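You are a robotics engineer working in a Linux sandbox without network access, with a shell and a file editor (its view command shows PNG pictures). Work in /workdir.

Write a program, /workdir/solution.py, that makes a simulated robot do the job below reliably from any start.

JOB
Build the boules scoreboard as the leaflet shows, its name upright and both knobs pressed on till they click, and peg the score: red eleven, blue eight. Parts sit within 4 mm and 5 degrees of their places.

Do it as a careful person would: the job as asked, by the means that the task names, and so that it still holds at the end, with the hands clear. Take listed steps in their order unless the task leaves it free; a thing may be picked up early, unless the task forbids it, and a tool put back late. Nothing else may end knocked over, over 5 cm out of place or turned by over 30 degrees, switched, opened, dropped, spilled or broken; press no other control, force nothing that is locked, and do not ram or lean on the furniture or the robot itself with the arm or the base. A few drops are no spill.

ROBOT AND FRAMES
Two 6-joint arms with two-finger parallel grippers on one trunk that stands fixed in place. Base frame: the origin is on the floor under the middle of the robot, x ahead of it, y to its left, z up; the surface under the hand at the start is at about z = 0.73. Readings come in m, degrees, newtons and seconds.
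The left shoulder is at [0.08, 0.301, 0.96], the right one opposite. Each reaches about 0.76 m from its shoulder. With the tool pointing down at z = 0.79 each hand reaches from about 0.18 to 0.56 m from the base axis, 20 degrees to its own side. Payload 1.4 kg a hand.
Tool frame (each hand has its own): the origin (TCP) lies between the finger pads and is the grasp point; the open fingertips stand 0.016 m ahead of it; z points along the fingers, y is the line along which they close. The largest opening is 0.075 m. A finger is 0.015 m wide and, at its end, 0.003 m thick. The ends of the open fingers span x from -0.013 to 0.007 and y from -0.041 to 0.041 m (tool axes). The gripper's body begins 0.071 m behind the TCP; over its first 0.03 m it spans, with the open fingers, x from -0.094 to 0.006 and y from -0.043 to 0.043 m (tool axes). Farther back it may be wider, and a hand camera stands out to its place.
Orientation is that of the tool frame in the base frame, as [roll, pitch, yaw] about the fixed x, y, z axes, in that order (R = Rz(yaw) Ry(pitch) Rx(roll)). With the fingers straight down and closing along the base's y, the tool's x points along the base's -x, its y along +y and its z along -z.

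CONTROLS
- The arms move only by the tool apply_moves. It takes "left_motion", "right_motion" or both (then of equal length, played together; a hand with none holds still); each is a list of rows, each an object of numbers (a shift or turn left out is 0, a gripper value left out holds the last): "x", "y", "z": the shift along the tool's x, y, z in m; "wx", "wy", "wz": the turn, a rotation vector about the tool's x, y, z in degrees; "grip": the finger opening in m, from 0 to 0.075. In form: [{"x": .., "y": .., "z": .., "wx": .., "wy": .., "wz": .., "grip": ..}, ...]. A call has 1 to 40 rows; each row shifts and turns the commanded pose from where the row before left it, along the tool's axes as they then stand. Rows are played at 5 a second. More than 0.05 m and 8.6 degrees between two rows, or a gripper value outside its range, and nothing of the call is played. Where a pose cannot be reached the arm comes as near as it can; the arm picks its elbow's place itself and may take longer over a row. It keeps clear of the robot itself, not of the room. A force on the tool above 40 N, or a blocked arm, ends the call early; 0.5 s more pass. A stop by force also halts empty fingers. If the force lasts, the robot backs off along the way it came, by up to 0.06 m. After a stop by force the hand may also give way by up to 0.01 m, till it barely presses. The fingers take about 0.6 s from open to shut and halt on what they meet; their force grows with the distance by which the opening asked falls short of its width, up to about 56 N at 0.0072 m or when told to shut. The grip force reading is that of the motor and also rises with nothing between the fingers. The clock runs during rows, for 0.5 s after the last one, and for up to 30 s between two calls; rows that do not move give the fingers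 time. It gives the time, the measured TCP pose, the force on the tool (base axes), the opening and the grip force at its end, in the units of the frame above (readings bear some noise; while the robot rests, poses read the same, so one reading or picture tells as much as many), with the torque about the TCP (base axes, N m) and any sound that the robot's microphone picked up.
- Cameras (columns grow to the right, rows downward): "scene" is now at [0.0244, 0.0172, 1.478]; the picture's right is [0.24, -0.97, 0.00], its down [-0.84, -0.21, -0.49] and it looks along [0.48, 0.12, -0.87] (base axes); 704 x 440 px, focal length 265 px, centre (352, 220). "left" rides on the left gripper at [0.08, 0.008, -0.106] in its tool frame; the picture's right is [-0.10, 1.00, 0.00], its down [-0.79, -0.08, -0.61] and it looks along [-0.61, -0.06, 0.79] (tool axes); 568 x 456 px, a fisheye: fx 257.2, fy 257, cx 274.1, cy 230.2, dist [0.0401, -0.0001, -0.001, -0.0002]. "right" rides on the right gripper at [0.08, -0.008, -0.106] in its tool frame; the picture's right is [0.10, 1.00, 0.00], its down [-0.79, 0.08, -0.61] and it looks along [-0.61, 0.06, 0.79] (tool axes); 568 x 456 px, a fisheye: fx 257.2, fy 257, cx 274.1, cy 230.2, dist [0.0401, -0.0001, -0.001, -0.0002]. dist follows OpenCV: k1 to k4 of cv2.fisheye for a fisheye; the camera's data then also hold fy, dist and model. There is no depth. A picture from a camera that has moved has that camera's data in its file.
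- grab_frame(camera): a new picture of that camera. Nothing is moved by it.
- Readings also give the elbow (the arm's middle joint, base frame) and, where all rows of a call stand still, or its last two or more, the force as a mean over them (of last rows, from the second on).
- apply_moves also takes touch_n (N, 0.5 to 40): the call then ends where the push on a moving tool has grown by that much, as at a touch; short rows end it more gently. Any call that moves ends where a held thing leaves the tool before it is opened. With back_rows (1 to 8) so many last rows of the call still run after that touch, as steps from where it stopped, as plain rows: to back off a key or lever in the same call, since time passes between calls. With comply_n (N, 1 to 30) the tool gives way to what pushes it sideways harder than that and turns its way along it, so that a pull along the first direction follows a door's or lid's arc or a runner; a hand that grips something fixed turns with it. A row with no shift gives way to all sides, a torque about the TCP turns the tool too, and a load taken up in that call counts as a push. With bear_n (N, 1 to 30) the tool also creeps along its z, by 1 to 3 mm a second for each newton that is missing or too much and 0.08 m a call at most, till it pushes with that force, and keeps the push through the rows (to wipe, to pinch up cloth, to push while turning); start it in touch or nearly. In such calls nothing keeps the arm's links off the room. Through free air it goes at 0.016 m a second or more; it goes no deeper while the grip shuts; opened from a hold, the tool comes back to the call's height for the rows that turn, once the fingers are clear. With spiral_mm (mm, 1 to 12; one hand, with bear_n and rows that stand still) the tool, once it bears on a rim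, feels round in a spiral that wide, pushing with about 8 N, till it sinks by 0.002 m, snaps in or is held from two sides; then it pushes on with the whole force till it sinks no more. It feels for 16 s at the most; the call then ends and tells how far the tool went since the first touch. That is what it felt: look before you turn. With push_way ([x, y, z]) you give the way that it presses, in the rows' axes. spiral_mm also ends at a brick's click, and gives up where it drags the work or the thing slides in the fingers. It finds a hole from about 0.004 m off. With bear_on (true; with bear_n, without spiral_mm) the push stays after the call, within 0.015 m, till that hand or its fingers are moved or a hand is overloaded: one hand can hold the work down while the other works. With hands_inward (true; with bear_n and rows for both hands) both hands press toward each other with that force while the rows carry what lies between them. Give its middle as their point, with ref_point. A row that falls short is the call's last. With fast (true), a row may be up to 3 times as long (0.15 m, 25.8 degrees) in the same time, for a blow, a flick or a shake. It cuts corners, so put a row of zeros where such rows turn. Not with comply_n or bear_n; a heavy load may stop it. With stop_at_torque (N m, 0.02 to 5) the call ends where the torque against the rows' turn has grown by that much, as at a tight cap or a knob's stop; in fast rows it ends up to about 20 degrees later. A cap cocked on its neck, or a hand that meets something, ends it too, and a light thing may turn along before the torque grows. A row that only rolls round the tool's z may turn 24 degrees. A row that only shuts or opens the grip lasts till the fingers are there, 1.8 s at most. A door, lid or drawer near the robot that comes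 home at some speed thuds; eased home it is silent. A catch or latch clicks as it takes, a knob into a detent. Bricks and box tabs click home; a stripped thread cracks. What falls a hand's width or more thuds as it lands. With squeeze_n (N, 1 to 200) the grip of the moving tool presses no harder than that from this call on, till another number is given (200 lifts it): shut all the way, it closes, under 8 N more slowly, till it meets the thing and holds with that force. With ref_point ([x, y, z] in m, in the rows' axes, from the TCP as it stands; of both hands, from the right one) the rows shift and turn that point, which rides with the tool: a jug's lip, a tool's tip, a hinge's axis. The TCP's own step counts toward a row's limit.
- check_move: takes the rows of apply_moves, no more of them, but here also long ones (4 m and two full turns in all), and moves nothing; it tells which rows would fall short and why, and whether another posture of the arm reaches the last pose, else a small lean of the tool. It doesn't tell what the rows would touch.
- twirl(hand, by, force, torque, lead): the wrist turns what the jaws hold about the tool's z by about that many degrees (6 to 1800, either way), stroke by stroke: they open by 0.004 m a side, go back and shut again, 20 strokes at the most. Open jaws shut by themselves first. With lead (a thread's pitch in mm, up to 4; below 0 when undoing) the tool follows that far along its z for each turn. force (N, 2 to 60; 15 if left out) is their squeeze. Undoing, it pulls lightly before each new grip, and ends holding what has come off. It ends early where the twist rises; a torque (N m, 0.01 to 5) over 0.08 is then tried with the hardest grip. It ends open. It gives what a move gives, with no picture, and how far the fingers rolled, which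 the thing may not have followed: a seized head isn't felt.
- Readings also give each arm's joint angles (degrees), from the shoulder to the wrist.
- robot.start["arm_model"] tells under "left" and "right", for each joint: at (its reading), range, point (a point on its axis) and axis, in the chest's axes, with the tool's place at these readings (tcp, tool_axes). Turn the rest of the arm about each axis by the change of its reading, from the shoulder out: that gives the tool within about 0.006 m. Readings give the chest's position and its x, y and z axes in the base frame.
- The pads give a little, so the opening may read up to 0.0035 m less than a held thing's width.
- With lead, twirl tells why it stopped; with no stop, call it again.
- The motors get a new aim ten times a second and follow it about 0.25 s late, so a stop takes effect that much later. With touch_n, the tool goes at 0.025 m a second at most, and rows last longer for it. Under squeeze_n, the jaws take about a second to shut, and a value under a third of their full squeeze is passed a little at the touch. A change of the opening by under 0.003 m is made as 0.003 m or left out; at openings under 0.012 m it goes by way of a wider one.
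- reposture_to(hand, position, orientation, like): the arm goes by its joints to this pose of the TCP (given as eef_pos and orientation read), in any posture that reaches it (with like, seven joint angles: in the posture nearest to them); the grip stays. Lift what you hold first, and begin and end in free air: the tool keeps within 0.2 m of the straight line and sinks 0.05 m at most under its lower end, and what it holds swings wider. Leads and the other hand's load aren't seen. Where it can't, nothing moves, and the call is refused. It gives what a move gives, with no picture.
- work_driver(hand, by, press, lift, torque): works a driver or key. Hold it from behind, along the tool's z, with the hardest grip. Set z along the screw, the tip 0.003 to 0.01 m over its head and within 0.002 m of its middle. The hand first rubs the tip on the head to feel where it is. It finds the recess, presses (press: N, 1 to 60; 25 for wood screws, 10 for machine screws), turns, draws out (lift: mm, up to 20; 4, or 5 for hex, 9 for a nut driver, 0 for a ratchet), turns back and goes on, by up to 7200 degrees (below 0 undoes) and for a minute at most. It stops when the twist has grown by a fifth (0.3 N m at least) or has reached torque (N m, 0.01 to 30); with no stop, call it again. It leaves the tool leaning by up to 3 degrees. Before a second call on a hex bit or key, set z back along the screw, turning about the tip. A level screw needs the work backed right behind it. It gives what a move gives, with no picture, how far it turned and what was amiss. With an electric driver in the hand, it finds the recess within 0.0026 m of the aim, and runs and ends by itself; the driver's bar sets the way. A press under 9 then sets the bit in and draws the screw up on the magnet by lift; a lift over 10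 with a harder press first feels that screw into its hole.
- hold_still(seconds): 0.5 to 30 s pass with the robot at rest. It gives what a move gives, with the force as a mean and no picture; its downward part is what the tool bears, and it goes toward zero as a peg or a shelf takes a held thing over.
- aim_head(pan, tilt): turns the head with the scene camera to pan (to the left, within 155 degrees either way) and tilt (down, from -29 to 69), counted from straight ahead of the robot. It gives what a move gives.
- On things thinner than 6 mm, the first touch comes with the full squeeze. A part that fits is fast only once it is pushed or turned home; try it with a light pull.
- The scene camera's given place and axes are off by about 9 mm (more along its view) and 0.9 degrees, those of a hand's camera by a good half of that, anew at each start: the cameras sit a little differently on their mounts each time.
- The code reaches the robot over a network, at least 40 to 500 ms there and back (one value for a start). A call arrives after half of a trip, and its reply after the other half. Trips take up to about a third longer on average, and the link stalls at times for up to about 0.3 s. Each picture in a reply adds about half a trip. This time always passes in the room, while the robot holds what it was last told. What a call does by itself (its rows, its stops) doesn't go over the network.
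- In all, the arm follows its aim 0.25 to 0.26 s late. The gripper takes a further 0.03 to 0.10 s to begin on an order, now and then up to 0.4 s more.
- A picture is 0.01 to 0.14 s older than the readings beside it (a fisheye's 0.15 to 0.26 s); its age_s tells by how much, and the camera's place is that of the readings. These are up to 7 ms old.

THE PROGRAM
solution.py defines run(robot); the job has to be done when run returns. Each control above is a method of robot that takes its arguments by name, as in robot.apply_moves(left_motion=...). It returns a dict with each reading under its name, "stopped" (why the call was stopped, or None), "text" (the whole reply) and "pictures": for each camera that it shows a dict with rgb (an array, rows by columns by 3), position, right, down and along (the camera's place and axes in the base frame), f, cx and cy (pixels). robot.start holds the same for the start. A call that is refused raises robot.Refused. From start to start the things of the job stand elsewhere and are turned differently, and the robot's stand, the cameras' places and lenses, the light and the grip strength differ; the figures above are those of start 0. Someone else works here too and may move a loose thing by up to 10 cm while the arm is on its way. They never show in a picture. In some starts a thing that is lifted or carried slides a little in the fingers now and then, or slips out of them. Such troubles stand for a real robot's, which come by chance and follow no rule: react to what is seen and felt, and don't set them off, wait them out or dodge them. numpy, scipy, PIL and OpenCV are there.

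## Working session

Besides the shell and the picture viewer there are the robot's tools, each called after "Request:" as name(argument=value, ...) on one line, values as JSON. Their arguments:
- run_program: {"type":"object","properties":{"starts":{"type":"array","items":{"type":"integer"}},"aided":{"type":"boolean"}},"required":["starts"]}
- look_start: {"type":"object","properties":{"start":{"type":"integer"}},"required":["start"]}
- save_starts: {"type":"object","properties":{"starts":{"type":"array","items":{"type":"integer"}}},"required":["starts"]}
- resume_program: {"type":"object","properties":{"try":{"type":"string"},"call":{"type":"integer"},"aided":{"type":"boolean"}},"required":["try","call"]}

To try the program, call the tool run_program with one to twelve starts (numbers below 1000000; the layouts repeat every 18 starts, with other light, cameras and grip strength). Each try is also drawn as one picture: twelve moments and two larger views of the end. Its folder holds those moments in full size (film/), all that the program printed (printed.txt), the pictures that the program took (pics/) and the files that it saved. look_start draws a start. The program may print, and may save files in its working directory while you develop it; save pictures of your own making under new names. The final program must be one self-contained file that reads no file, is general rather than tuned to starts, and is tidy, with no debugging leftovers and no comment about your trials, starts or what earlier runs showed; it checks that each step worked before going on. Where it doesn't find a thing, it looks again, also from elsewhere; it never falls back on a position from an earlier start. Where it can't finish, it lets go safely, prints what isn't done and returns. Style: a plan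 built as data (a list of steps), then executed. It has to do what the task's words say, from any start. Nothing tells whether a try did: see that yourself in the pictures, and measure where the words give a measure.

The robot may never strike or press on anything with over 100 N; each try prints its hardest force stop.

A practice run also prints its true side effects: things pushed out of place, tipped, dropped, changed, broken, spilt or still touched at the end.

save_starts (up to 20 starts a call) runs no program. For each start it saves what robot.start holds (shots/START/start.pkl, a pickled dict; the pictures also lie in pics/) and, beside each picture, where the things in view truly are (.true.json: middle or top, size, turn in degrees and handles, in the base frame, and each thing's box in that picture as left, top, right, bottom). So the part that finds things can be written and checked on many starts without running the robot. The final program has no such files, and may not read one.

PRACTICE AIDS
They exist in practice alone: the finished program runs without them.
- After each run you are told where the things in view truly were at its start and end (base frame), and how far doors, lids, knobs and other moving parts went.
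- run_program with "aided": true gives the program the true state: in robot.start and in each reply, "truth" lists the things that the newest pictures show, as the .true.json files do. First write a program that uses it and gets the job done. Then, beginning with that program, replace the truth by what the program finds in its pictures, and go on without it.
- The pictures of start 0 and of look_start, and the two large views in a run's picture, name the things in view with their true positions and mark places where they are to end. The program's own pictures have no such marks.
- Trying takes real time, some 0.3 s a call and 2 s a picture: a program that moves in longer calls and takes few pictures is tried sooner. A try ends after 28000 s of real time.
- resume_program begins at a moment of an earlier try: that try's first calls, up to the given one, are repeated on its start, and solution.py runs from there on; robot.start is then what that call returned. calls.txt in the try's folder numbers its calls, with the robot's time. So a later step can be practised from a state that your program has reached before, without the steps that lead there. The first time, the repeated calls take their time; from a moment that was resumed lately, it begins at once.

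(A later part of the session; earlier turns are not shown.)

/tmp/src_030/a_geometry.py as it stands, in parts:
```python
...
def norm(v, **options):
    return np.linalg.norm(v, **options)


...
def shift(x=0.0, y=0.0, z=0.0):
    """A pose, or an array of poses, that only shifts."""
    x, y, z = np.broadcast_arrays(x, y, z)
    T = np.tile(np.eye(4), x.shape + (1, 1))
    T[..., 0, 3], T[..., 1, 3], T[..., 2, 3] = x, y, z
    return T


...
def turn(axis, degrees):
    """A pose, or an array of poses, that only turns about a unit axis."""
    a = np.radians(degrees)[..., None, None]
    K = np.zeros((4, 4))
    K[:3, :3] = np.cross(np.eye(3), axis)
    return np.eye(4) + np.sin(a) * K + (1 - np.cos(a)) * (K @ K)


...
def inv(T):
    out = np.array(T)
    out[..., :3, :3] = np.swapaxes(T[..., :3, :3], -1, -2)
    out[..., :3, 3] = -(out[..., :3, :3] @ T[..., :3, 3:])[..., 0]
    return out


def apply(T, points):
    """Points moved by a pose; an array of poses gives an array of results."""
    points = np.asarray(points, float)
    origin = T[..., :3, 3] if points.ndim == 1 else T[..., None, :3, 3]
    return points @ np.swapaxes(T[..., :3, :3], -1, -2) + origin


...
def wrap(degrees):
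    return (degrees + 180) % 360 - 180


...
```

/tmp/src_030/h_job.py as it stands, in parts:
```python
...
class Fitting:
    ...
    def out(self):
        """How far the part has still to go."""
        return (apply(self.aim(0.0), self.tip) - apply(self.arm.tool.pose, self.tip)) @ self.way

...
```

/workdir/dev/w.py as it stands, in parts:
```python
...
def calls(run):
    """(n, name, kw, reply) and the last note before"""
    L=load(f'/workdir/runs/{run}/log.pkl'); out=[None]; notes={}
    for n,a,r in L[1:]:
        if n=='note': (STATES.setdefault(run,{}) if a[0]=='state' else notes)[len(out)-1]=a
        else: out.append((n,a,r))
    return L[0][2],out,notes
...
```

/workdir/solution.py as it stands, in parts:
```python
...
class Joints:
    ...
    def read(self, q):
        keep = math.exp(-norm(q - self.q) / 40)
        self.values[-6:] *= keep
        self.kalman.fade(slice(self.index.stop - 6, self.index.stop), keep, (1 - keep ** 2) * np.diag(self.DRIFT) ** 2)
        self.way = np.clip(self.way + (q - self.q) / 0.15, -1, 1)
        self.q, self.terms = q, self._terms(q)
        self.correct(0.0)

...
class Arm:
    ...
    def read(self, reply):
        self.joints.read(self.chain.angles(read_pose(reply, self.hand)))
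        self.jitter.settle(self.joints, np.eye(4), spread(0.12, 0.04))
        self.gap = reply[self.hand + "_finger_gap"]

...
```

```bash
cd /workdir/dev && cat > ok.py <<'E'
"""ok.py batch : last truth of each run against the seats"""
from w import *
WANT={'red score post':[(-62,22,116)],'blue score post':[(62,22,116)],'slate':[(0,22,106)],'name bar':[(0,22,203)],'ball knob':[(-65,22,232),(65,22,232)],
      'chalk stick':[(25,-26,37)],'jack ball':[(-25,-26,41)],'score peg':[(-55,11.5,146.5),(55,11.5,125.5)]}
def judge(th):
    f=[t for t in th if t['name']=='scoreboard foot'][0]; F=shift(*f['centre'][:2],.73)@turn(Z,f['yaw']); out=[]
    for n,ps in WANT.items():
        T=[t for t in th if t['name']==n]
        for p in ps:
            d=min((norm(apply(inv(F),t['centre'])*1e3-p) for t in T),default=99)
            a=max(abs(wrap(2*(t['yaw']-f['yaw'])))/2 for t in T) if n in('slate','name bar') or 'post' in n else 0
            out.append('%.1f'%d+('/%.0f'%a if a else ''))
    return ' '.join(out)
if __name__=='__main__':
  for run in sorted(glob.glob('/workdir/runs/%s_*'%sys.argv[1])):
    run=os.path.basename(run); st,C,N=calls(run); last={}
    for c in C[1:]:
        if c[0]=='grab_frame':
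            th=c[2].get('truth') or []; th=th['things'] if isinstance(th,dict) else th
            for n in {t['name'] for t in th}:
                T=[t for t in th if t['name']==n]
                if len(T)>=len(WANT.get(n,[0])): last[n]=T
    print(run,judge(sum(last.values(),[])))
E
python ok.py 030; for r in 182 197; do grep -A40 "insert first peg" ../runs/030_start$r/trace.txt | grep -v "settle\|observe\|fingers" | sed 's/foot .* \(.peg [0-9/!]* \)\(speg [0-9/!]* \)\?\(first peg off\)/\1\3/' | cut -c1-150 | head -52; echo; done
```

```text
030_start181 1.1 1.0 1.2 1.3 1.0 1.0 0.5 0.7 0.9 0.8
030_start182 1.0 0.5 0.6 0.7 0.5 0.7 0.2 0.2 0.8 0.6
030_start183 1.0 0.0 2.0 1.4 1.0 0.0 1.0 0.0 1.2 1.2
030_start186 0.1 0.9 1.2/1 0.2/1 0.4 1.2 0.6 0.1 0.6 0.9
030_start188 0.8 1.0 1.0 0.5 0.9 0.9 0.8 0.8 1.0 1.6
030_start190 0.6 0.4 1.6 0.6 0.6 0.4 0.6 0.7 1.1 0.7
030_start192 0.9 0.4 0.6 1.6 1.1 0.3 0.3 0.7 1.1 0.6
030_start194 0.8 0.5 0.4 0.7 0.8 0.4 0.8 0.9 0.6 0.7
030_start195 0.2 0.5 0.8 0.7 0.5 0.7 1.0 0.2 0.8 0.6
030_start196 0.4 0.8 1.2 0.2 0.1 0.7 0.9 0.6 0.8 0.6
030_start197 1.1 0.2 1.0 0.4/1 0.9 0.1 0.2 0.4 1.0 1.0
030_start198 0.9 0.4 1.2 0.2/1 0.9 0.3 1.3 0.1 0.6 0.9
 696 1254 1841    insert first peg short 0 strength 12
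 707 1289 1892     look left,right speg 71 first peg off [ -3.31 -35.11   2.88] rot [ 0.54 -0.06  0.21]
 712 1297 1906     look left,right speg 69 first peg off [ -1.42 -23.72  -0.05] rot [-0.18  0.07  0.03]
 720 1313 1923     glide miss [0.3 0.8 1.8] deg 0.4 tip [ -0.9  -1.9 -14.5] rot [ 0.1 -0.2  0.3]
 720 1313 1923     enter first peg short 0 strength 12
 722 1319 1934      stir 0.7N r2 tip [ -0.1  -2.5 -13.4] rot [0.4 0.3 0.5]
 724 1325 1944      stir 0.7N r2 tip [ -1.1  -3.6 -11.1] rot [0.6 0.3 0.5]
 726 1327 1948      glide miss [-2.4  3.  -1.6] deg 0.5 tip [-0.3  1.8 -5.1] rot [-0.4 -0.3  0.2]
 728 1329 1952      glide miss [-2.2  2.6 -1.4] deg 0.7 tip [-0.2  1.7 -0.5] rot [-0.5 -0.3 -0.4]
 730 1335 1965      stir 1.2N r0 tip [ 0.9  1.3 -0.5] rot [-0.2  0.2 -0. ]
 733 1336 1973     look left,right speg 67 first peg off [ 0.42 -1.41 -0.34] rot [ 0.83 -0.07 -0.95]
 735 1340 1980     relax tip [ 0.3  0.3 -2.2] rot [ 0.9  0.8 -0. ]
 735 1340 1980     release left
 738 1344 1983      glide miss [0.8 0.5 0.1] deg 0.4 
 738 1344 1983     verify first peg
 741 1345 1989      look left,right speg 75 first peg off [ 0.17 -7.58 -0.64] rot [ 0.57  0.   -0.2 ]
 746 1358 2004      look left,right fpeg 74 first peg off [-0.18 -4.14 -1.5 ] rot [ 0.84 -0.    0.06]
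 751 1364 2011      look left,right fpeg 76 first peg off [-0.21 -4.12 -1.53] rot [ 0.74 -0.    0.28]
 751 1364 2011     ! insert Trouble("the first peg isn't home")
 751 1364 2011    ! bring Trouble("the first peg isn't home")
 751 1364 2011   ! place Trouble("the first peg isn't home")
 751 1364 2011  place first peg
 751 1364 2011   bring first peg False
 751 1364 2012    take first peg left grip [  0.   9. -19.] z[ 0.   -0.64  0.77]
 762 1392 2032     look left speg 71 first peg off [-0.15 -4.16 -1.42] rot [ 1.07 -0.    0.25]
 766 1398 2038     look left speg 70 first peg off [-0.15 -4.15 -1.4 ] rot [ 1.25 -0.    0.24]
 770 1405 2042     glide miss [-0.8  1.3 -0.3] deg 0.4 
 772 1406 2043     glide miss [ 0.7 -0.9  1. ] deg 0.3 
 774 1407 2044     glide miss [ 0.4 -0.7  0.6] deg 0.1 
 777 1410 2052     look left speg 81 first peg off [-0.51 -4.16 -0.79] rot [ 4.31  0.15 -2.66]
 777 1410 2052    insert first peg short 0 strength 11
 777 1410 2052     enter first peg short 0 strength 11
 779 1415 2064      glide miss [-0.9  1.5  0.6] deg 0.1 tip [-0.3 -0.6  1.2] rot [ 0.1 -0.1  0.1]
 781 1421 2077      stir 1.2N r0 tip [ 1.  -1.1  3. ] rot [0.3 0.6 0. ]
 783 1426 2090      stir 1.2N r0 tip [ 1.3 -1.4  6.2] rot [ 0.4  0.2 -0. ]
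 785 1432 2104      stir 1.2N r0 tip [ 0.8 -1.4  8.4] rot [0.1 0.1 0.1]
 788 1434 2115     look left,right speg 75 first peg off [ 0.17 -2.19 -0.01] rot [ 4.93  0.06 -0.52]
 788 1434 2115     enter first peg short 0 strength 11
 790 1440 2127      glide miss [-0.1  1.   1.1] deg 0.5 tip [-0.7 -1.3  2.2] rot [ 0.4 -0.2  0.1]
 792 1446 2141      stir 1.2N r0 tip [ 0.6 -1.9  4.8] rot [0.3 0.5 0.3]
 794 1452 2155      stir 1.2N r0 tip [ 1.1 -2.3  6.7] rot [0.3 0.5 0.1]
 796 1457 2168      stir 1.2N r0 tip [ 0.6 -2.5  8.9] rot [0.3 0.2 0.1]
 798 1459 2170     relax tip [ 1.1 -2.4  9.1] rot [0.2 0.2 0.1]
 798 1459 2170     release left
 801 1463 2178      glide miss [ 0.1  4.1 -0.6] deg 1.2 
 801 1463 2178     verify first peg
 804 1464 2186      look left,right speg 74 first peg off [ 0.87 -5.55 -0.84] rot [ 1.54 -0.    0.81]
 809 1475 2200      look left,right fpeg 74 first peg off [ 0.63 -5.1  -1.1 ] rot [ 1.12 -0.    1.02]
 816 1493 2214      look left,right fpeg 72/63 first peg off [ 0.39 -3.9  -1.61] rot [1.16 0.   1.17]
 816 1493 2214     ! insert Trouble("the first peg isn't home")
 816 1493 2214    ! bring Trouble("the first peg isn't home")
 816 1493 2214   ! place Trouble("the first peg isn't home")

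 784 1367 1950    insert first peg short 0 strength 14
 793 1394 1989     look left,right speg 77 first peg off [  1.45 -38.66   3.1 ] rot [ 0.18 -0.47  7.52]
 800 1406 2005     look left,right speg 71 first peg off [ -3.08 -26.13   1.96] rot [-0.    0.96  0.16]
 804 1415 2015     glide miss [-0.7  1.6 -2.1] deg 0.5 tip [ -0.7   2.4 -15.7] rot [-0.3 -0.3 -0.2]
 804 1415 2015     enter first peg short 0 strength 14
 806 1420 2030      stir 0.7N r2 tip [  0.2  -0.9 -12.6] rot [0.1 0.2 0.1]
 808 1422 2035      glide miss [-1.   0.8  0.6] deg 0.2 tip [ 0.3 -0.5 -6.9] rot [-0.1  0.  -0.1]
 810 1424 2040      glide miss [-2.2  3.   1.3] deg 0.6 tip [-0.5 -0.9 -0.8] rot [-0.5 -0.3  0. ]
 812 1430 2054      stir 1.2N r0 tip [-0.4 -1.4 -0.8] rot [-0.2 -0.3 -0.2]
 815 1431 2061     look left,right speg 68 first peg off [-0.83 -2.41  0.55] rot [-0.56 -0.06  0.38]
 815 1431 2061     enter first peg short 0 strength 14
 817 1435 2067      glide miss [-2.1  3.2  0.8] deg 1.0 tip [-0.7 -0.2 -1. ] rot [-0.9 -0.4 -0.2]
 819 1441 2080      stir 1.2N r0 tip [-1.5  0.4 -2. ] rot [-0.3 -0.5 -0.3]
 821 1442 2083     relax tip [-1.4  0.3 -2.3] rot [-0.4 -0.7 -0.4]
 821 1442 2083     release left
 824 1446 2090      glide miss [ 0.7 -2.  -1.3] deg 0.6 
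 824 1446 2090     verify first peg
 827 1447 2094      look left,right speg 65 first peg off [-0.84 -8.71 -0.69] rot [ 5.49 -0.71 -1.24]
 832 1457 2104      look left,right fpeg 76/71 first peg off [-0.05 -8.46 -0.47] rot [ 6.55 -0.85 -0.75]
 837 1463 2112      look left,right fpeg 80/75 first peg off [-0.2  -7.69 -0.49] rot [ 7.05 -0.87 -0.93]
 837 1463 2112     ! insert Trouble("the first peg isn't home")
 837 1463 2112    ! bring Trouble("the first peg isn't home")
 837 1463 2112   ! place Trouble("the first peg isn't home")
 837 1463 2112  place first peg
 837 1463 2112   bring first peg False
 837 1463 2114    take first peg right grip [  0.  10. -19.] z[ 0.   -0.94  0.34]
 844 1480 2128     look right speg 77 first peg off [-0.18 -6.6  -0.03] rot [ 6.92 -0.92  0.22]
 850 1491 2137     look right speg 71 first peg off [-0.14 -6.86  0.  ] rot [ 5.2  -0.77  1.16]
 856 1501 2144     glide miss [-0.8 -1.3  1.4] deg 0.4 
 858 1502 2145     glide miss [0.8 1.5 0.3] deg 0.2 
 860 1504 2146     glide miss [ 1.   0.5 -0. ] deg 0.1 
--
 863 1506 2154    insert first peg short 0 strength 22
 863 1506 2154     enter first peg short 0 strength 22
 865 1512 2164      glide miss [-2.6  3.6  0.2] deg 0.6 tip [-0.8 -0.1 -1.5] rot [-0.1 -0.6 -0. ]
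 867 1517 2174      stir 1.2N r0 tip [-0.5 -0.3  0.2] rot [ 0.5 -0.3 -0.3]
 869 1523 2187      stir 1.2N r0 tip [0.1 0.  1.1] rot [ 0.3 -0.3 -0.2]
 872 1524 2194     look left,right fpeg 78 first peg off [0.01 0.06 0.28] rot [-1.   -0.06  1.  ]
 874 1527 2199     relax tip [-0.5 -0.  -0. ] rot [-1.1 -1.  -0.2]
 874 1527 2199     release right
 877 1531 2204      glide miss [ 2.8 -1.7 -0.7] deg 0.2 
 877 1531 2204     verify first peg
 880 1532 2209      look left,right fpeg 73 first peg off [ 0.1  -4.61 -0.36] rot [ 0.87 -0.11  0.37]
 885 1543 2219      look left,right fpeg 76/75 first peg off [-0.28 -4.82 -0.79] rot [ 1.81 -0.22  0.02]
 890 1554 2230      look left,right fpeg 84/62 first peg off [ 0.39 -4.5  -0.65] rot [ 2.64 -0.01 -0.1 ]
 890 1554 2230     ! insert Trouble("the first peg isn't home")
 890 1554 2230    ! bring Trouble("the first peg isn't home")
 890 1554 2230   ! place Trouble("the first peg isn't home")
 890 1554 2230  place first peg
 890 1554 2230   bring first peg False
 890 1554 2231    take first peg left grip [  0.   9. -19.] z[ 0.   -0.64  0.77]
 899 1579 2250     look left speg 77 first peg off [-0.82 -4.36 -0.56] rot [ 6.8   0.04 -4.57]
```

```bash
cd /workdir; cat dev/build.sh; dev/build.sh; wc solution.py; sed -n 1,200p solution.py
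```

```text
#!/bin/bash
cd /workdir
if [ -n "$1" ]; then cat src/[a-z]_*.py dev/trace.py dev/$1.py > solution.py; else cat src/[a-z]_*.py > solution.py; fi
python -c "import solution" && rm -rf __pycache__
  2533  16077 130467 solution.py
"""Builds the boules scoreboard from its leaflet and pegs the score.

Every part has a small model. One filter fits the models' edges to the pictures of all three
cameras, and so learns where the parts are and how far the arms are from their readings. Grips and
paths are searched for in that picture of the table. The job is a list of steps; each is looked at
after it was done, and is done again where it didn't work.
"""
import itertools
import math
from collections import Counter
from dataclasses import dataclass

import cv2
import numpy as np
from scipy.linalg import block_diag
from scipy.spatial import ConvexHull
from scipy.spatial.transform import Rotation

SCORE = {"red": 11, "blue": 8}
TABLE = 0.73
HANDS = ("left", "right")
X, Y, Z = np.eye(3)


class Trouble(Exception):
    """A step didn't work this time."""


class NoWay(Trouble):
    """No clear way was found, and nothing has moved."""


class NoGrip(Trouble):
    """No grip takes a part where it has to go."""


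# ---------------------------------------------------------------- geometry (metres and degrees)

def norm(v, **options):
    return np.linalg.norm(v, **options)


def unit(v):
    v = np.asarray(v, float)
    return v / np.maximum(norm(v, axis=-1, keepdims=True), 1e-12)


def shift(x=0.0, y=0.0, z=0.0):
    """A pose, or an array of poses, that only shifts."""
    x, y, z = np.broadcast_arrays(x, y, z)
    T = np.tile(np.eye(4), x.shape + (1, 1))
    T[..., 0, 3], T[..., 1, 3], T[..., 2, 3] = x, y, z
    return T


def move(v):
    return shift(*np.moveaxis(np.asarray(v, float), -1, 0))


def turn(axis, degrees):
    """A pose, or an array of poses, that only turns about a unit axis."""
    a = np.radians(degrees)[..., None, None]
    K = np.zeros((4, 4))
    K[:3, :3] = np.cross(np.eye(3), axis)
    return np.eye(4) + np.sin(a) * K + (1 - np.cos(a)) * (K @ K)


def twist(v):
    """The pose of a shift and a rotation vector in radians."""
    T = move(v[:3])
    T[:3, :3] = cv2.Rodrigues(np.array(v[3:], float))[0]
    return T


def untwist(T):
    return np.r_[T[:3, 3], Rotation.from_matrix(T[:3, :3]).as_rotvec()]


def frame(axes, origin=(0, 0, 0)):
    T = move(origin)
    T[:3, :3] = Rotation.from_matrix(np.array(axes, float).T).as_matrix()
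    return T


def inv(T):
    out = np.array(T)
    out[..., :3, :3] = np.swapaxes(T[..., :3, :3], -1, -2)
    out[..., :3, 3] = -(out[..., :3, :3] @ T[..., :3, 3:])[..., 0]
    return out


def apply(T, points):
    """Points moved by a pose; an array of poses gives an array of results."""
    points = np.asarray(points, float)
    origin = T[..., :3, 3] if points.ndim == 1 else T[..., None, :3, 3]
    return points @ np.swapaxes(T[..., :3, :3], -1, -2) + origin


def between(A, B, shares):
    """Poses on the straight way from one to another."""
    step = untwist(inv(A) @ B)
    return np.array([A @ twist(step * share) for share in shares])


def apart(A, B):
    """The distance and the angle between poses."""
    trace = (A[..., :3, :3] * B[..., :3, :3]).sum((-1, -2))
    return norm(A[..., :3, 3] - B[..., :3, 3], axis=-1), np.degrees(np.arccos(np.clip((trace - 1) / 2, -1, 1)))


def angle(u, v):
    return np.degrees(np.arccos(np.clip((unit(u) * unit(v)).sum(-1), -1, 1)))


def heading(v):
    return np.degrees(np.arctan2(v[..., 1], v[..., 0]))


def wrap(degrees):
    return (degrees + 180) % 360 - 180


def grid(*values):
    """All combinations of the values, as one array for each."""
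    return [g.ravel() for g in np.meshgrid(*[np.asarray(v, float) for v in values], indexing="ij")]


def span(reach, step):
    n = int(reach / step + 0.5)
    return np.arange(-n, n + 1) * step


def circle(axis, count):
    u = unit(np.cross(axis, X if abs(axis[0]) < 0.8 else Y))
    a = np.arange(count)[:, None] * (2 * np.pi / count) + 0.1
    return np.cos(a) * u + np.sin(a) * np.cross(axis, u)


def corners(low, high):
    return np.array(list(itertools.product(*zip(low, high))), float)


DOWN = np.diag([-1.0, 1.0, -1.0, 1.0])


def hand_axes(yaw=0.0, lean=0.0, roll=0.0):
    """Fingers down, then leant forward, headed along yaw and rolled about themselves."""
    return turn(Z, yaw) @ turn(Y, -np.asarray(lean)) @ DOWN @ turn(Z, roll)


class Chain:
    """An arm's joints in closed form: a yaw, three pitches, a side bend and a roll."""
    JOINTS = [0, 1, 3, 4, 5, 6]
    LEVEL = np.array([0.0, 0.0, 90.0, 0.0, 90.0, 0.0])
    AHEAD = frame([-Z, Y, X])

    def __init__(self, start, hand):
        model = start["arm_model"][hand]
        self.low, self.high = np.array(model["range"])[self.JOINTS].T
        chest = frame(start["chest axes"], start["chest position"])
        T, points = chest, []
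        for joint, level in zip(self.JOINTS, self.LEVEL):
            point = np.array(model["point"][joint])
            points.append(apply(T, point))
            T = T @ move(point) @ turn(unit(model["axis"][joint]), level - model["at"][joint]) @ move(-point)
        wrist = np.array([points[4][0], points[0][1], points[5][2]])
        self.side = math.copysign(1, model["axis"][0][2])
        self.base = np.array([points[0][0], points[0][1], points[1][2]])
        self.stub = points[1][0] - points[0][0]
        self.upper = points[2][2] - points[1][2]
        self.fore = norm(points[3] - points[2])
        self.crook = math.degrees(math.asin((points[3][2] - points[2][2]) / self.fore))
        self.neck = wrist[0] - points[3][0]
        self.tool = self.AHEAD[:3, :3].T @ (apply(T, model["tcp"]) - wrist)

    def links(self, q):
        """Frames at the shoulder, elbow, forearm's end and wrist, and the tool's pose."""
        q = np.moveaxis(np.asarray(q, float) - self.LEVEL, -1, 0)
        shoulder = move(self.base) @ turn(Z, self.side * q[0]) @ shift(self.stub) @ turn(Y, q[1])
        elbow = shoulder @ shift(z=self.upper) @ turn(Y, q[2] - self.crook)
        end = elbow @ shift(self.fore) @ turn(Y, q[3] + self.crook)
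        wrist = end @ shift(self.neck) @ turn(Z, -self.side * q[4])
        return shoulder, elbow, end, wrist, wrist @ turn(X, self.side * q[5]) @ self.AHEAD @ move(self.tool)

    def pose(self, q):
        return self.links(q)[-1]

    def jacobian(self, q):
        """The tool's shift and turn (radians) for one degree at each joint."""
        shoulder, elbow, end, wrist, tool = self.links(q)
        axes = np.array([self.side * Z, shoulder[:3, 1], elbow[:3, 1], end[:3, 1],
                         -self.side * wrist[:3, 2], self.side * wrist[:3, 0]])
        points = np.array([self.base] + [T[:3, 3] for T in (shoulder, elbow, end, wrist, wrist)])
        return np.radians(np.vstack([np.cross(axes, tool[:3, 3] - points).T, axes.T]))

    def angles(self, T):
        """Joint angles for poses of the tool; the elbow is far out of its range where the arm is too short."""
        wrist = apply(T, -self.tool) - self.base
        yaw = heading(wrist)
        M = turn(Z, -yaw) @ T @ inv(self.AHEAD)
```

```bash
cd /workdir; cat dev/ok.py; diff -r src /tmp/src_030 && echo same; ls runs | tail -20
```

```text
"""ok.py batch : last truth of each run against the seats"""
from w import *
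WANT={'red score post':[(-62,22,116)],'blue score post':[(62,22,116)],'slate':[(0,22,106)],'name bar':[(0,22,203)],'ball knob':[(-65,22,232),(65,22,232)],
      'chalk stick':[(25,-26,37)],'jack ball':[(-25,-26,41)],'score peg':[(-55,11.5,146.5),(55,11.5,125.5)]}
def judge(th):
    f=[t for t in th if t['name']=='scoreboard foot'][0]; F=shift(*f['centre'][:2],.73)@turn(Z,f['yaw']); out=[]
    for n,ps in WANT.items():
        T=[t for t in th if t['name']==n]
        for p in ps:
            d=min((norm(apply(inv(F),t['centre'])*1e3-p) for t in T),default=99)
            a=max(abs(wrap(2*(t['yaw']-f['yaw'])))/2 for t in T) if n in('slate','name bar') or 'post' in n else 0
            out.append('%.1f'%d+('/%.0f'%a if a else ''))
    return ' '.join(out)
if __name__=='__main__':
  for run in sorted(glob.glob('/workdir/runs/%s_*'%sys.argv[1])):
    run=os.path.basename(run); st,C,N=calls(run); last={}
    for c in C[1:]:
        if c[0]=='grab_frame':
            th=c[2].get('truth') or []; th=th['things'] if isinstance(th,dict) else th
            for n in {t['name'] for t in th}:
                T=[t for t in th if t['name']==n]
                if len(T)>=len(WANT.get(n,[0])): last[n]=T
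    print(run,judge(sum(last.values(),[])))
same
028_start169
028_start170
028_start171
028_start173
028_start175
028_start176
028_start179
029_start1
030_start181
030_start182
030_start183
030_start186
030_start188
030_start190
030_start192
030_start194
030_start195
030_start196
030_start197
030_start198
```

```bash
cd /workdir; python - <<'E'
import ast,re,collections
s=open('solution.py').read(); t=ast.parse(s)
defs=[]
for n in ast.walk(t):
    if isinstance(n,(ast.FunctionDef,ast.ClassDef)): defs.append(n.name)
for n in t.body:
    if isinstance(n,ast.Assign):
        for x in ast.walk(n.targets[0]):
            if isinstance(x,ast.Name): defs.append(x.id)
for c in t.body:
    if isinstance(c,ast.ClassDef):
        for n in c.body:
            if isinstance(n,ast.Assign):
                for x in ast.walk(n.targets[0]):
                    if isinstance(x,ast.Name): defs.append(x.id)
for d in sorted(set(defs)):
    if len(re.findall(r'\b'+re.escape(d)+r'\b',s))<2: print('unused',d)
attrs=collections.Counter(); st=set()
for n in ast.walk(t):
    if isinstance(n,ast.Attribute):
        if isinstance(n.ctx,ast.Store): st.add(n.attr)
        else: attrs[n.attr]+=1
print('stored only',[a for a in st if not attrs[a]])
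print('max line',max(map(len,s.split('\n'))))
# unused locals/args
for f in ast.walk(t):
    if isinstance(f,ast.FunctionDef):
        loads={n.id for n in ast.walk(f) if isinstance(n,ast.Name) and isinstance(n.ctx,ast.Load)}
        stores={n.id for n in ast.walk(f) if isinstance(n,ast.Name) and isinstance(n.ctx,ast.Store)}|{a.arg for a in f.args.args}
        u=[x for x in stores-loads if x not in('_','self')]
        if u: print(f.name,u)
E
grep -n "print(\|open(\|truth\|import \|debug\|TODO\|#" solution.py; python -m pyflakes solution.py 2>&1 | head
```

```text
stored only []
max line 160
spheres ['wrist']
8:import itertools
9:import math
10:from collections import Counter
11:from dataclasses import dataclass
13:import cv2
14:import numpy as np
15:from scipy.linalg import block_diag
16:from scipy.spatial import ConvexHull
17:from scipy.spatial.transform import Rotation
37:# ---------------------------------------------------------------- geometry (metres and degrees)
225:# ---------------------------------------------------------------- the parts' models (millimetres)
413:    pose: np.ndarray         # the tool's, in the thing's frame
442:    cue: str                 # the stuff that it is sought by
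443:    rests: list              # how it can lie on the table, the usual way first
444:    twins: np.ndarray        # turns that leave it the same
448:    spare: float = 0.008     # between it and each open finger
449:    contrast: float = 1.0    # how well its edges show
450:    lookalikes: list = ()    # turns that don't leave it the same, but nearly all of its outline
514:# ---------------------------------------------------------------- the robot's model
547:# ---------------------------------------------------------------- pictures
549:# A stuff's colour against the table's: hue and its spread in degrees, least and usual saturation.
553:CONTRARY = {"hole": 0.0, "white": 0.7, "steel": 1.0}     # the weight of an edge whose shades run the wrong way
554:STEEL = CUES.index("steel")      # it mirrors the table, so only the sharpness of its rim tells it from its shadow
668:# ---------------------------------------------------------------- the filter
746:        # The readings are nearly right about the fingertips' place, so the base's shift undoes most of the offsets there.
788:        self.tumbled = False     # whether it may lie in any way, and not only on the table
789:        self.trusted = False     # whether it is taken to sit in the fingers as it was gripped, whatever the pictures seem to show
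790:        self.failures = []       # the arms and grips that it didn't work with
808:FAIR, GOOD, FINE = 0.33, 0.4, 0.5      # the qualities from which a match is heeded, speaks for a thing, and is heeded in the hand
809:CLEARLY = 2.0                          # the merit of a thing that is seen beyond doubt
946:# ---------------------------------------------------------------- the arms
974:    STIFFNESS = np.array([1.4, 1.4, 1.4, 0.175, 0.175, 0.175])      # N m a degree
975:    FRICTION = np.array([0.2, 0.3, 0.32, 0.33, 0.3, 0.28])          # degrees
1079:# ---------------------------------------------------------------- the table as it is known
1154:        # The clearest things come first, since each one tells better where the camera is; of the others, bases come before their parts.
1203:            # Nothing slides upward.
1356:# ---------------------------------------------------------------- paths and moves
1358:STRIDE = np.array([7, 7, 6, 4, 3, 2]) * MM      # about how far a degree of each joint moves the hand
1359:STANDOFF = 0.045                                # from where the fingers go straight to a thing
1425:            # Where an end is tight, the way has to widen from there.
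1464:        self.ghosts = []         # of lost things
1608:# ---------------------------------------------------------------- the board, and grips that lead there
1613:    pose: np.ndarray         # in the foot's frame
1614:    bases: tuple = ()        # the parts that it goes into
1615:    depth: float = 0.0       # how far it goes in
1616:    tips: tuple = ((0, 0, 0),)       # the part's points that go in first
1617:    sway: tuple = (0.8, 0.0)         # degrees of tilt and spin that help it in
1618:    touch: float = 1.5       # newtons with which it feels for the hole
1619:    way: tuple = (0, 0, -1)  # in the part's frame
1620:    slides: tuple = (0.0,)   # how far short of its place it may be let go
1622:    swing: float = 0.02      # how far its tip may swing aside when it slips in
1623:    stride: float = 0.02     # how far it is pushed at a time
1658:        self.things = None       # what stands round it, where that isn't what stands there now
1687:        # Limits are eased for the grip in which a part is held, which is never quite the one that was planned.
1739:            # It may lie on another thing, which the fingertips may then brush as they do the table.
1809:        self.seed = 0            # of the free spots, which stay the same while a part is on its way
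1892:        # What a site turns out to cost more than was thought, its neighbours will too.
1905:# ---------------------------------------------------------------- the job
1907:# Looks over the table: how far each arm is turned outward, and how far the hands lean.
1990:    # ------------------------------------------------------------ checks
2019:    # ------------------------------------------------------------ finding things
2088:                # What was seen off to one side has to bear a close look.
2112:    # ------------------------------------------------------------ taking and leaving
2143:        # The pads centre the thing and square it up.
2147:        # Held chalk looks much like a strip of the table, so pictures of it only count once it has missed its hole.
2228:            # It is lowered to the table as it hangs from the hand.
2234:    # ------------------------------------------------------------ putting together
2305:            # A slate that runs beside a groove forces the posts apart.
2348:        # A knob that has clicked is home, and chalk drops home by itself.
2378:    # ------------------------------------------------------------ whole steps
2468:                print("while letting go:", trouble)
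2471:# ---------------------------------------------------------------- the plan
2476:    action: object           # what the job does,
2477:    check: object            # and how it tells that this is done
2523:            print(f"{step.words}: {trouble}")
2533:    print("Not done: " + "; ".join(left) if left else "The board is built and the score is pegged.")
python3.13: No module named pyflakes
```

```bash
cd /workdir; cat src/i_plan.py; sed -n 1,330p src/h_job.py
```

```text
# ---------------------------------------------------------------- the plan

@dataclass(eq=False)
class Step:
    words: str
    action: object           # what the job does,
    check: object            # and how it tells that this is done
    arguments: tuple = ()


def placing(words, name):
    return Step(words, Job.place, Job.is_placed, (name,))


PLAN = [
    Step("look over the table", Job.survey, Job.is_surveyed),
    Step("know where all parts are", Job.find, Job.knows_all),
    Step("choose the board's site", Job.choose_site, Job.has_site),
    Step("make room for the board", Job.clear_site, Job.has_room),
    placing("lay the foot ready", "foot"),
    placing("stand the red post on the left", "red post"),
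    placing("stand the blue post on the right", "blue post"),
    placing("slide the slate between the posts", "slate"),
    placing("put the name bar on, upright", "name bar"),
    placing("press the left knob on till it clicks", "first knob"),
    placing("press the right knob on till it clicks", "second knob"),
    placing("stand the chalk in its hole", "chalk"),
    placing("lay the jack on its ring", "jack"),
    placing(f"peg red {SCORE['red']}", "first peg"),
    placing(f"peg blue {SCORE['blue']}", "second peg"),
    Step("look the board over", Job.inspect, Job.is_inspected),
]
TRIES = 8


def execute(job, plan):
    """Does the first step that isn't done, again and again; the steps that are left when one has had all its tries."""
    tries, farthest = Counter(), 0
    while True:
        left = list(itertools.dropwhile(lambda step: step.check(job, *step.arguments), plan))
        if len(plan) - len(left) > farthest:
            tries, farthest = Counter(), len(plan) - len(left)
        if not left or tries[left[0]] == TRIES:
            return left
        step = left[0]
        tries[step] += 1
        try:
            for arm in job.world.arms:
                if arm.load:
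                    job.look_at_load(arm, arm.hand)
            step.action(job, *step.arguments)
        except Trouble as trouble:
            print(f"{step.words}: {trouble}")


def run(robot):
    job = Job(World(robot))
    try:
        left = execute(job, PLAN)
    finally:
        job.stand_down()
    left = [step.words for step in left if not step.check(job, *step.arguments)]
    print("Not done: " + "; ".join(left) if left else "The board is built and the score is pegged.")


# ---------------------------------------------------------------- the job

# Looks over the table: how far each arm is turned outward, and how far the hands lean.
SURVEY = [((35, 5), 28), ((-5, -30), 28), ((-35, 10), 0), ((10, -35), 0), ((70, 35), 25), ((35, -5), 5)]


def seat_pose(things, name):
    """Where a part belongs, going by the parts that it goes into."""
    seat = SEATS[name]
    poses = [things[base].pose @ inv(SEATS[base].pose) @ seat.pose for base in seat.bases]
    if len(poses) == 1:
        return poses[0]
    left, right = (apply(pose, tip + seat.depth * Z) for pose, tip in zip(poses, seat.tips))
    x, z = unit(right - left), unit(sum(poses)[:3, 2])
    return frame([x, np.cross(z, x), z], (left + right) / 2 - seat.depth * z)


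def nearest_twin(kind, pose, other):
    """Of the turns that leave a thing the same, the one that takes its pose nearest to another."""
    return kind.twins[np.argmin(apart(pose @ kind.twins, other)[1])]


def misfit(things, body):
    """How far a part is out of its seat, and how far off its line."""
    seat, home = SEATS[body.name], seat_pose(things, body.name)
    tip, way = np.mean(seat.tips, 0), np.array(seat.way)
    offset = apply(inv(home) @ body.pose @ inv(nearest_twin(body.kind, home, body.pose)), tip) - tip
    return -offset @ way, norm(np.cross(offset, way))


def sunk(things, body):
    """Whether a post is so deep that it can only be in its mortise, though it may have shifted or tilted the foot."""
    out, aside = misfit(things, body)
    return "post" in body.name and -0.02 < out < TENON * MM - 0.005 and aside < 0.025


def engaged(things, body):
    """Whether a part is at least a little way into its seat."""
    if body.name == "foot":
        return False
    out, aside = misfit(things, body)
    return sunk(things, body) or -0.02 < out < SEATS[body.name].depth - 0.001 and aside < 0.008


class Fitting:
    """A held part on the way into its seat, where it is to be let go so far short."""

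    def __init__(self, things, arm, twin, short):
        self.things, self.arm, self.twin, self.short = things, arm, twin, short
        self.body, self.seat = arm.load, SEATS[arm.load.name]
        if engaged(things, self.body):
            self.twin = nearest_twin(self.body.kind, self.home, self.body.pose)

    @property
    def home(self):
        return seat_pose(self.things, self.body.name)

    @property
    def way(self):
        return self.home[:3, :3] @ self.seat.way

    @property
    def tip(self):
        """In the tool's frame."""
        return apply(self.body.rel @ inv(self.twin), np.mean(self.seat.tips, 0))

    @property
    def out(self):
        """How far the part has still to go."""
        return (apply(self.aim(0.0), self.tip) - apply(self.arm.tool.pose, self.tip)) @ self.way

    def aim(self, out):
        """The tool's pose with the part in line with its seat and so far out of it."""
        return move(-out * self.way) @ self.home @ self.twin @ inv(self.body.rel)


class Job(Mover):
    """What the plan's steps do, and how they are checked."""

    def __init__(self, world):
        super().__init__(world)
        self.things, self.table = world.things, None
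        self.placed, self.doubted = set(), set()
        self.surveyed = self.inspected = False

    # ------------------------------------------------------------ checks

    def is_surveyed(self):
        return self.surveyed

    def has_site(self):
        return self.table is not None

    def knows_all(self):
        return all(body.known for body in self.things.values())

    def has_room(self):
        return self.has_site() and (any(arm.load for arm in self.world.arms) or not self.obstacles())

    def is_placed(self, name):
        if name != "foot" or not self.has_site():
            return name in self.placed
        distance, degrees = apart(self.things[name].pose, self.table.site)
        return self.things[name].parent is None and distance < 0.02 and degrees < 8

    def is_inspected(self):
        return self.inspected

    def obstacles(self):
        """Loose parts that lie on the board's site or can still be got from behind it, but for the one whose turn it is."""
        table, turns = self.table, [name for name in SEATS if not self.is_placed(name)]
        return [body for body in table.loose() if [body.name] != turns[:1]
                and (table.in_the_way(body, table.site) or body in table.shut_in and table.can_take(body, self.world.known()))]

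    # ------------------------------------------------------------ finding things

    def look(self, *cameras, target=None):
        """New pictures; loose things that aren't where they were are sought in them, the target most readily."""
        world, views = self.world, self.world.look(*cameras)
        for body in world.known():
            if body.parent is None and sum(map(world.merit, world.family(body))) < (0 if target and target.rides_on(body) else -1.2):
                world.search(body, views, (*body.centre[:2], 0.16))
        if target and target.parent is None:
            world.turns_out_otherwise(target, views)
        if any(body.seated for body in world.known()):
            self.table.site = self.things["foot"].pose
        return views

    def survey(self):
        """Looks over the table with the arms out of the way, then from the hands; what no hand saw clearly counts as not found."""
        world, sure = self.world, set()
        loose = [body for name, body in self.things.items() if name not in IN_HOLDER]
        for arm in world.arms:
            self.travel(arm, arm.polar(-arm.chain.side * heading(arm.tool.pose[:3, 3] - arm.chain.base), 0.2, 0.99, 10))
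            self.park(arm)
        views = self.look("scene")
        for body in loose:
            world.search(body, views)
        for k, (outwards, lean) in enumerate(SURVEY):
            for arm, outward in sorted(zip(world.arms, outwards), key=lambda pair: -pair[1]):
                self.travel(arm, arm.polar(outward, 0.28, 1.02, lean, 20 * (-1) ** (k + 1)))
            views = self.look(*HANDS)
            sure = {body for body in loose if body.known and world.merit(body) > (-0.5 if body in sure else CLEARLY)}
            for body in set(loose) - sure:
                self.lose(body, tumbled=False)
            sure |= {body for body in loose if body not in sure and world.search(body, views) and world.merit(body) > CLEARLY}
            if k >= 2 and len(sure) == len(loose):
                break
        for body in set(loose) - sure:
            self.lose(body, tumbled=False)
        self.surveyed = True

    def choose_site(self):
        self.table = Table(self.world)
        self.table.choose_site()

    def lose(self, body, tumbled=True):
        body.tumbled |= tumbled
        for member in self.world.family(body):
            if member.known and self.surveyed:
                self.ghosts.append(Ghost(member.shape, member.pose))
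            member.known = False
            self.placed.discard(member.name)

    def watch(self, place, width):
        """Pictures of a stretch of table round a place, from both free hands and from the head."""
        across = place + self.random.normal(size=3)
        for arm in self.world.arms:
            if not arm.load and not self.observe(arm, place + np.outer((-0.5, 0.5), width * Y), across):
                self.park(arm)
            across = arm.camera.pose[:3, 3]
        return self.look(*HANDS, "scene")

    def find(self):
        """Looks for a lost thing where it was last, and then farther and farther from there."""
        body = next(body for body in self.things.values() if not body.known)
        last = np.r_[body.centre[:2], TABLE]
        x, y = grid((0.3, 0.52), np.arange(-0.4, 0.7, 0.2))
        places = [body.centre, last] + sorted(np.c_[x, y, np.full(len(x), TABLE)], key=lambda place: norm(place - last))
        for k, place in enumerate(places):
            if self.recognise(body, self.watch(place, 0.24 if k else 0.08)):
                if body.parent or norm(body.centre - place) < 0.03:
                    return
                # What was seen off to one side has to bear a close look.
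                self.lose(body, tumbled=False)
                if self.recognise(body, self.watch(body.centre, 0.04)):
                    return
        raise Trouble("can't find the " + body.name)

    def recognise(self, body, views):
        """Whether the pictures show a lost thing in the holder, in its seat or lying loose."""
        world, holder = self.world, self.things["holder"]
        if body.name in IN_HOLDER:
            pose = holder.pose @ move(np.array(IN_HOLDER[body.name]) * MM)
            if apart(pose, body.pose)[0] < 0.25 and world.spot(body, views, holder, [pose], spread(1.5, 2)):
                return True
        bases = SEATS[body.name].bases if body.name in SEATS else ()
        if bases and all(map(self.is_placed, bases)) and misfit(self.things, body)[1] < 0.04 and self.spot_seated(body, views):
            return True
        return world.search(body, views)

    def spot_seated(self, body, views):
        """Whether the pictures show a part in its seat, however deep."""
        seat, home = SEATS[body.name], seat_pose(self.things, body.name)
        poses = [home @ move(-out * np.array(seat.way)) for out in np.arange(0, min(seat.depth, 0.06), 0.006)]
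        return self.world.spot(body, views, self.things[seat.bases[0]], poses, spread((0.6, 0.6, 3), 1))

    # ------------------------------------------------------------ taking and leaving

    def take(self, body, leg):
        """Takes a part up, or only grips it if it is in its seat; where it has been moved, nothing is taken."""
        arm, planned, base, lifts = leg.arm, body.pose @ leg.twin, body.parent, not body.seated
        opening = leg.grip.width + 2 * body.kind.spare
        self.park(self.other(arm))
        self.fingers(arm, opening)
        self.travel(arm, arm.angles(planned @ leg.grip.pose @ shift(z=-STANDOFF)))
        for back, tolerance in ((0.028, 0.004), (0.018, 0.0015)):
            self.look(arm.hand, target=body)
            self.check_place(arm, body)
            pose = body.pose @ nearest_twin(body.kind, body.pose, planned)
            distance, degrees = apart(pose, planned)
            if distance > 0.02 or degrees > 12:
                return
            tool = pose @ leg.grip.pose
            self.settle(arm, tool @ shift(z=-back), tolerance, tool[:3, 2])
        self.doubted.discard(body)
        self.approach(arm, tool, 0.0013)
        if apart(tool, arm.tool.pose)[0] > 0.007:
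            self.back_off(arm)
            raise Trouble("something stops the fingers before the " + body.name)
        if self.fingers(arm, 0.0, squeeze_n=body.kind.squeeze)["stopped"]:
            self.fingers(arm, 0.0, squeeze_n=min(body.kind.squeeze, 7))
            self.fingers(arm, 0.0, squeeze_n=body.kind.squeeze)
        if not -0.005 < arm.gap - leg.grip.width < 0.003:
            self.fingers(arm, max(opening, arm.gap + 0.008))
            self.lose(body)
            self.back_off(arm)
            raise Trouble("missed the " + body.name)
        # The pads centre the thing and square it up.
        held = leg.grip.pose @ twist(untwist(inv(tool) @ arm.tool.pose) * (1, 0, 1, 0, 1, 0))
        body.settle(arm.tool, inv(held), in_pads(held, 1.5, 2) + spread(0.3, 0.8))
        arm.load, arm.burden, arm.grip = body, body.kind.weight, held
        # Held chalk looks much like a strip of the table, so pictures of it only count once it has missed its hole.
        body.trusted = body.name == "chalk"
        shown = lifts and base and self.world.merit(base) > CLEARLY
        if lifts:
            self.approach(arm, shift(z=LIFT) @ arm.tool.pose, 0.007)
        self.look_at_load(arm, arm.hand)
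        if shown and self.world.merit(base) < -CLEARLY:
            self.put_back(arm, tool, base)

    def put_back(self, arm, tool, holder):
        """Lowers the holder that has come up with a part, and lets go of both."""
        body = arm.load
        self.approach(arm, tool, 0.003)
        body.settle(holder, move(np.array(IN_HOLDER[body.name]) * MM), spread(1.5, 2))
        self.release(arm)
        self.lose(holder, tumbled=False)
        raise Trouble("the holder came up with the " + body.name)

    def check_place(self, arm, body):
        """A part that doesn't show where it is thought to be is sought from elsewhere before the fingers go there."""
        if self.world.merit(body) < 0 and body not in self.doubted:
            self.doubted.add(body)
            holder = self.things["holder"]
            gone = body.parent is holder and sum(map(self.world.merit, self.world.family(holder))) < 0
            self.lose(holder if gone else body, tumbled=False)
            self.back_off(arm)
            raise Trouble("the " + body.name + " isn't where it was")

    def look_at_load(self, arm, *cameras, moved=True):
        """New pictures of a held part, which may have slid in the fingers if it has been moved."""
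        self.check_load(arm)
        if moved and not arm.load.trusted:
            arm.load.loosen(in_pads(inv(arm.load.rel), 1.5, 1.5))
        views = self.look(*cameras, target=self.things["foot"])
        self.check_load(arm)
        if moved and self.world.turns_out_otherwise(arm.load, views):
            raise Trouble("the " + arm.load.name + " is the wrong way round")

    def check_load(self, arm):
        body = arm.load
        if arm.gap < min(grip.width for grip in body.kind.grips) / 3:
            arm.load, arm.burden, body.known = None, 0.0, False
            self.world.lay(body, body.pose, LOOSE)
            self.lose(body)
            raise Trouble("the " + body.name + " slipped out")

    def release(self, arm):
        """Opens the fingers and draws them back."""
        body, arm.load = arm.load, None
        self.fingers(arm, arm.gap + 2 * body.kind.spare)
        self.back_off(arm)

    def put(self, arm, pose):
        """Lays the held thing down on the table in a pose."""
        body = arm.load
        self.park(self.other(arm))
        self.travel(arm, arm.angles(shift(z=LIFT) @ pose @ arm.hold))
        self.look_at_load(arm, arm.hand)
        self.settle(arm, shift(z=0.018) @ pose @ arm.hold, 0.003, Z)
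        self.approach(arm, shift(z=-0.001) @ pose @ arm.hold, 0.0025)
        self.relax(arm)
        body.tumbled &= bool(body.failures)
        if body.name == "slate":
            body.settle(self.things["holder"], inv(self.things["holder"].pose) @ pose, spread(1.5, 1))
        else:
            self.world.lay(body, self.world.at_rest(body), LAID)
        self.release(arm)
        self.look(arm.hand, target=body)

    def set_down(self, arm):
        """Leaves a held part in its seat if it is part way in, the slate in its holder, and others on a free spot."""
        body, holder = arm.load, self.things["holder"]
        if engaged(self.things, body):
            return self.leave(Fitting(self.things, arm, None, 0.0))
        try:
            if body.name == "slate":
                slot = Stop(body.kind, holder.pose @ move(np.array(IN_HOLDER["slate"]) * MM))
                leg = Transfer(self.world.arms, body, set(self.world.known()) - {holder}).anywhere([slot])
            else:
                leg = self.next_leg(body, aside=True)[1]
        except NoGrip:
            # It is lowered to the table as it hangs from the hand.
            spheres, tool, body.tumbled = self.space(arm).spheres, hand_axes(lean=15), True
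            tool = shift(z=0.002 - (apply(tool, spheres[:, :3])[:, 2] - spheres[:, 3]).min()) @ tool
            leg = Transfer(self.world.arms, body, self.world.known()).anywhere(self.table.spots(body, [tool @ inv(arm.hold)]))
        self.put(arm, leg.stop.poses[leg.choice])
```

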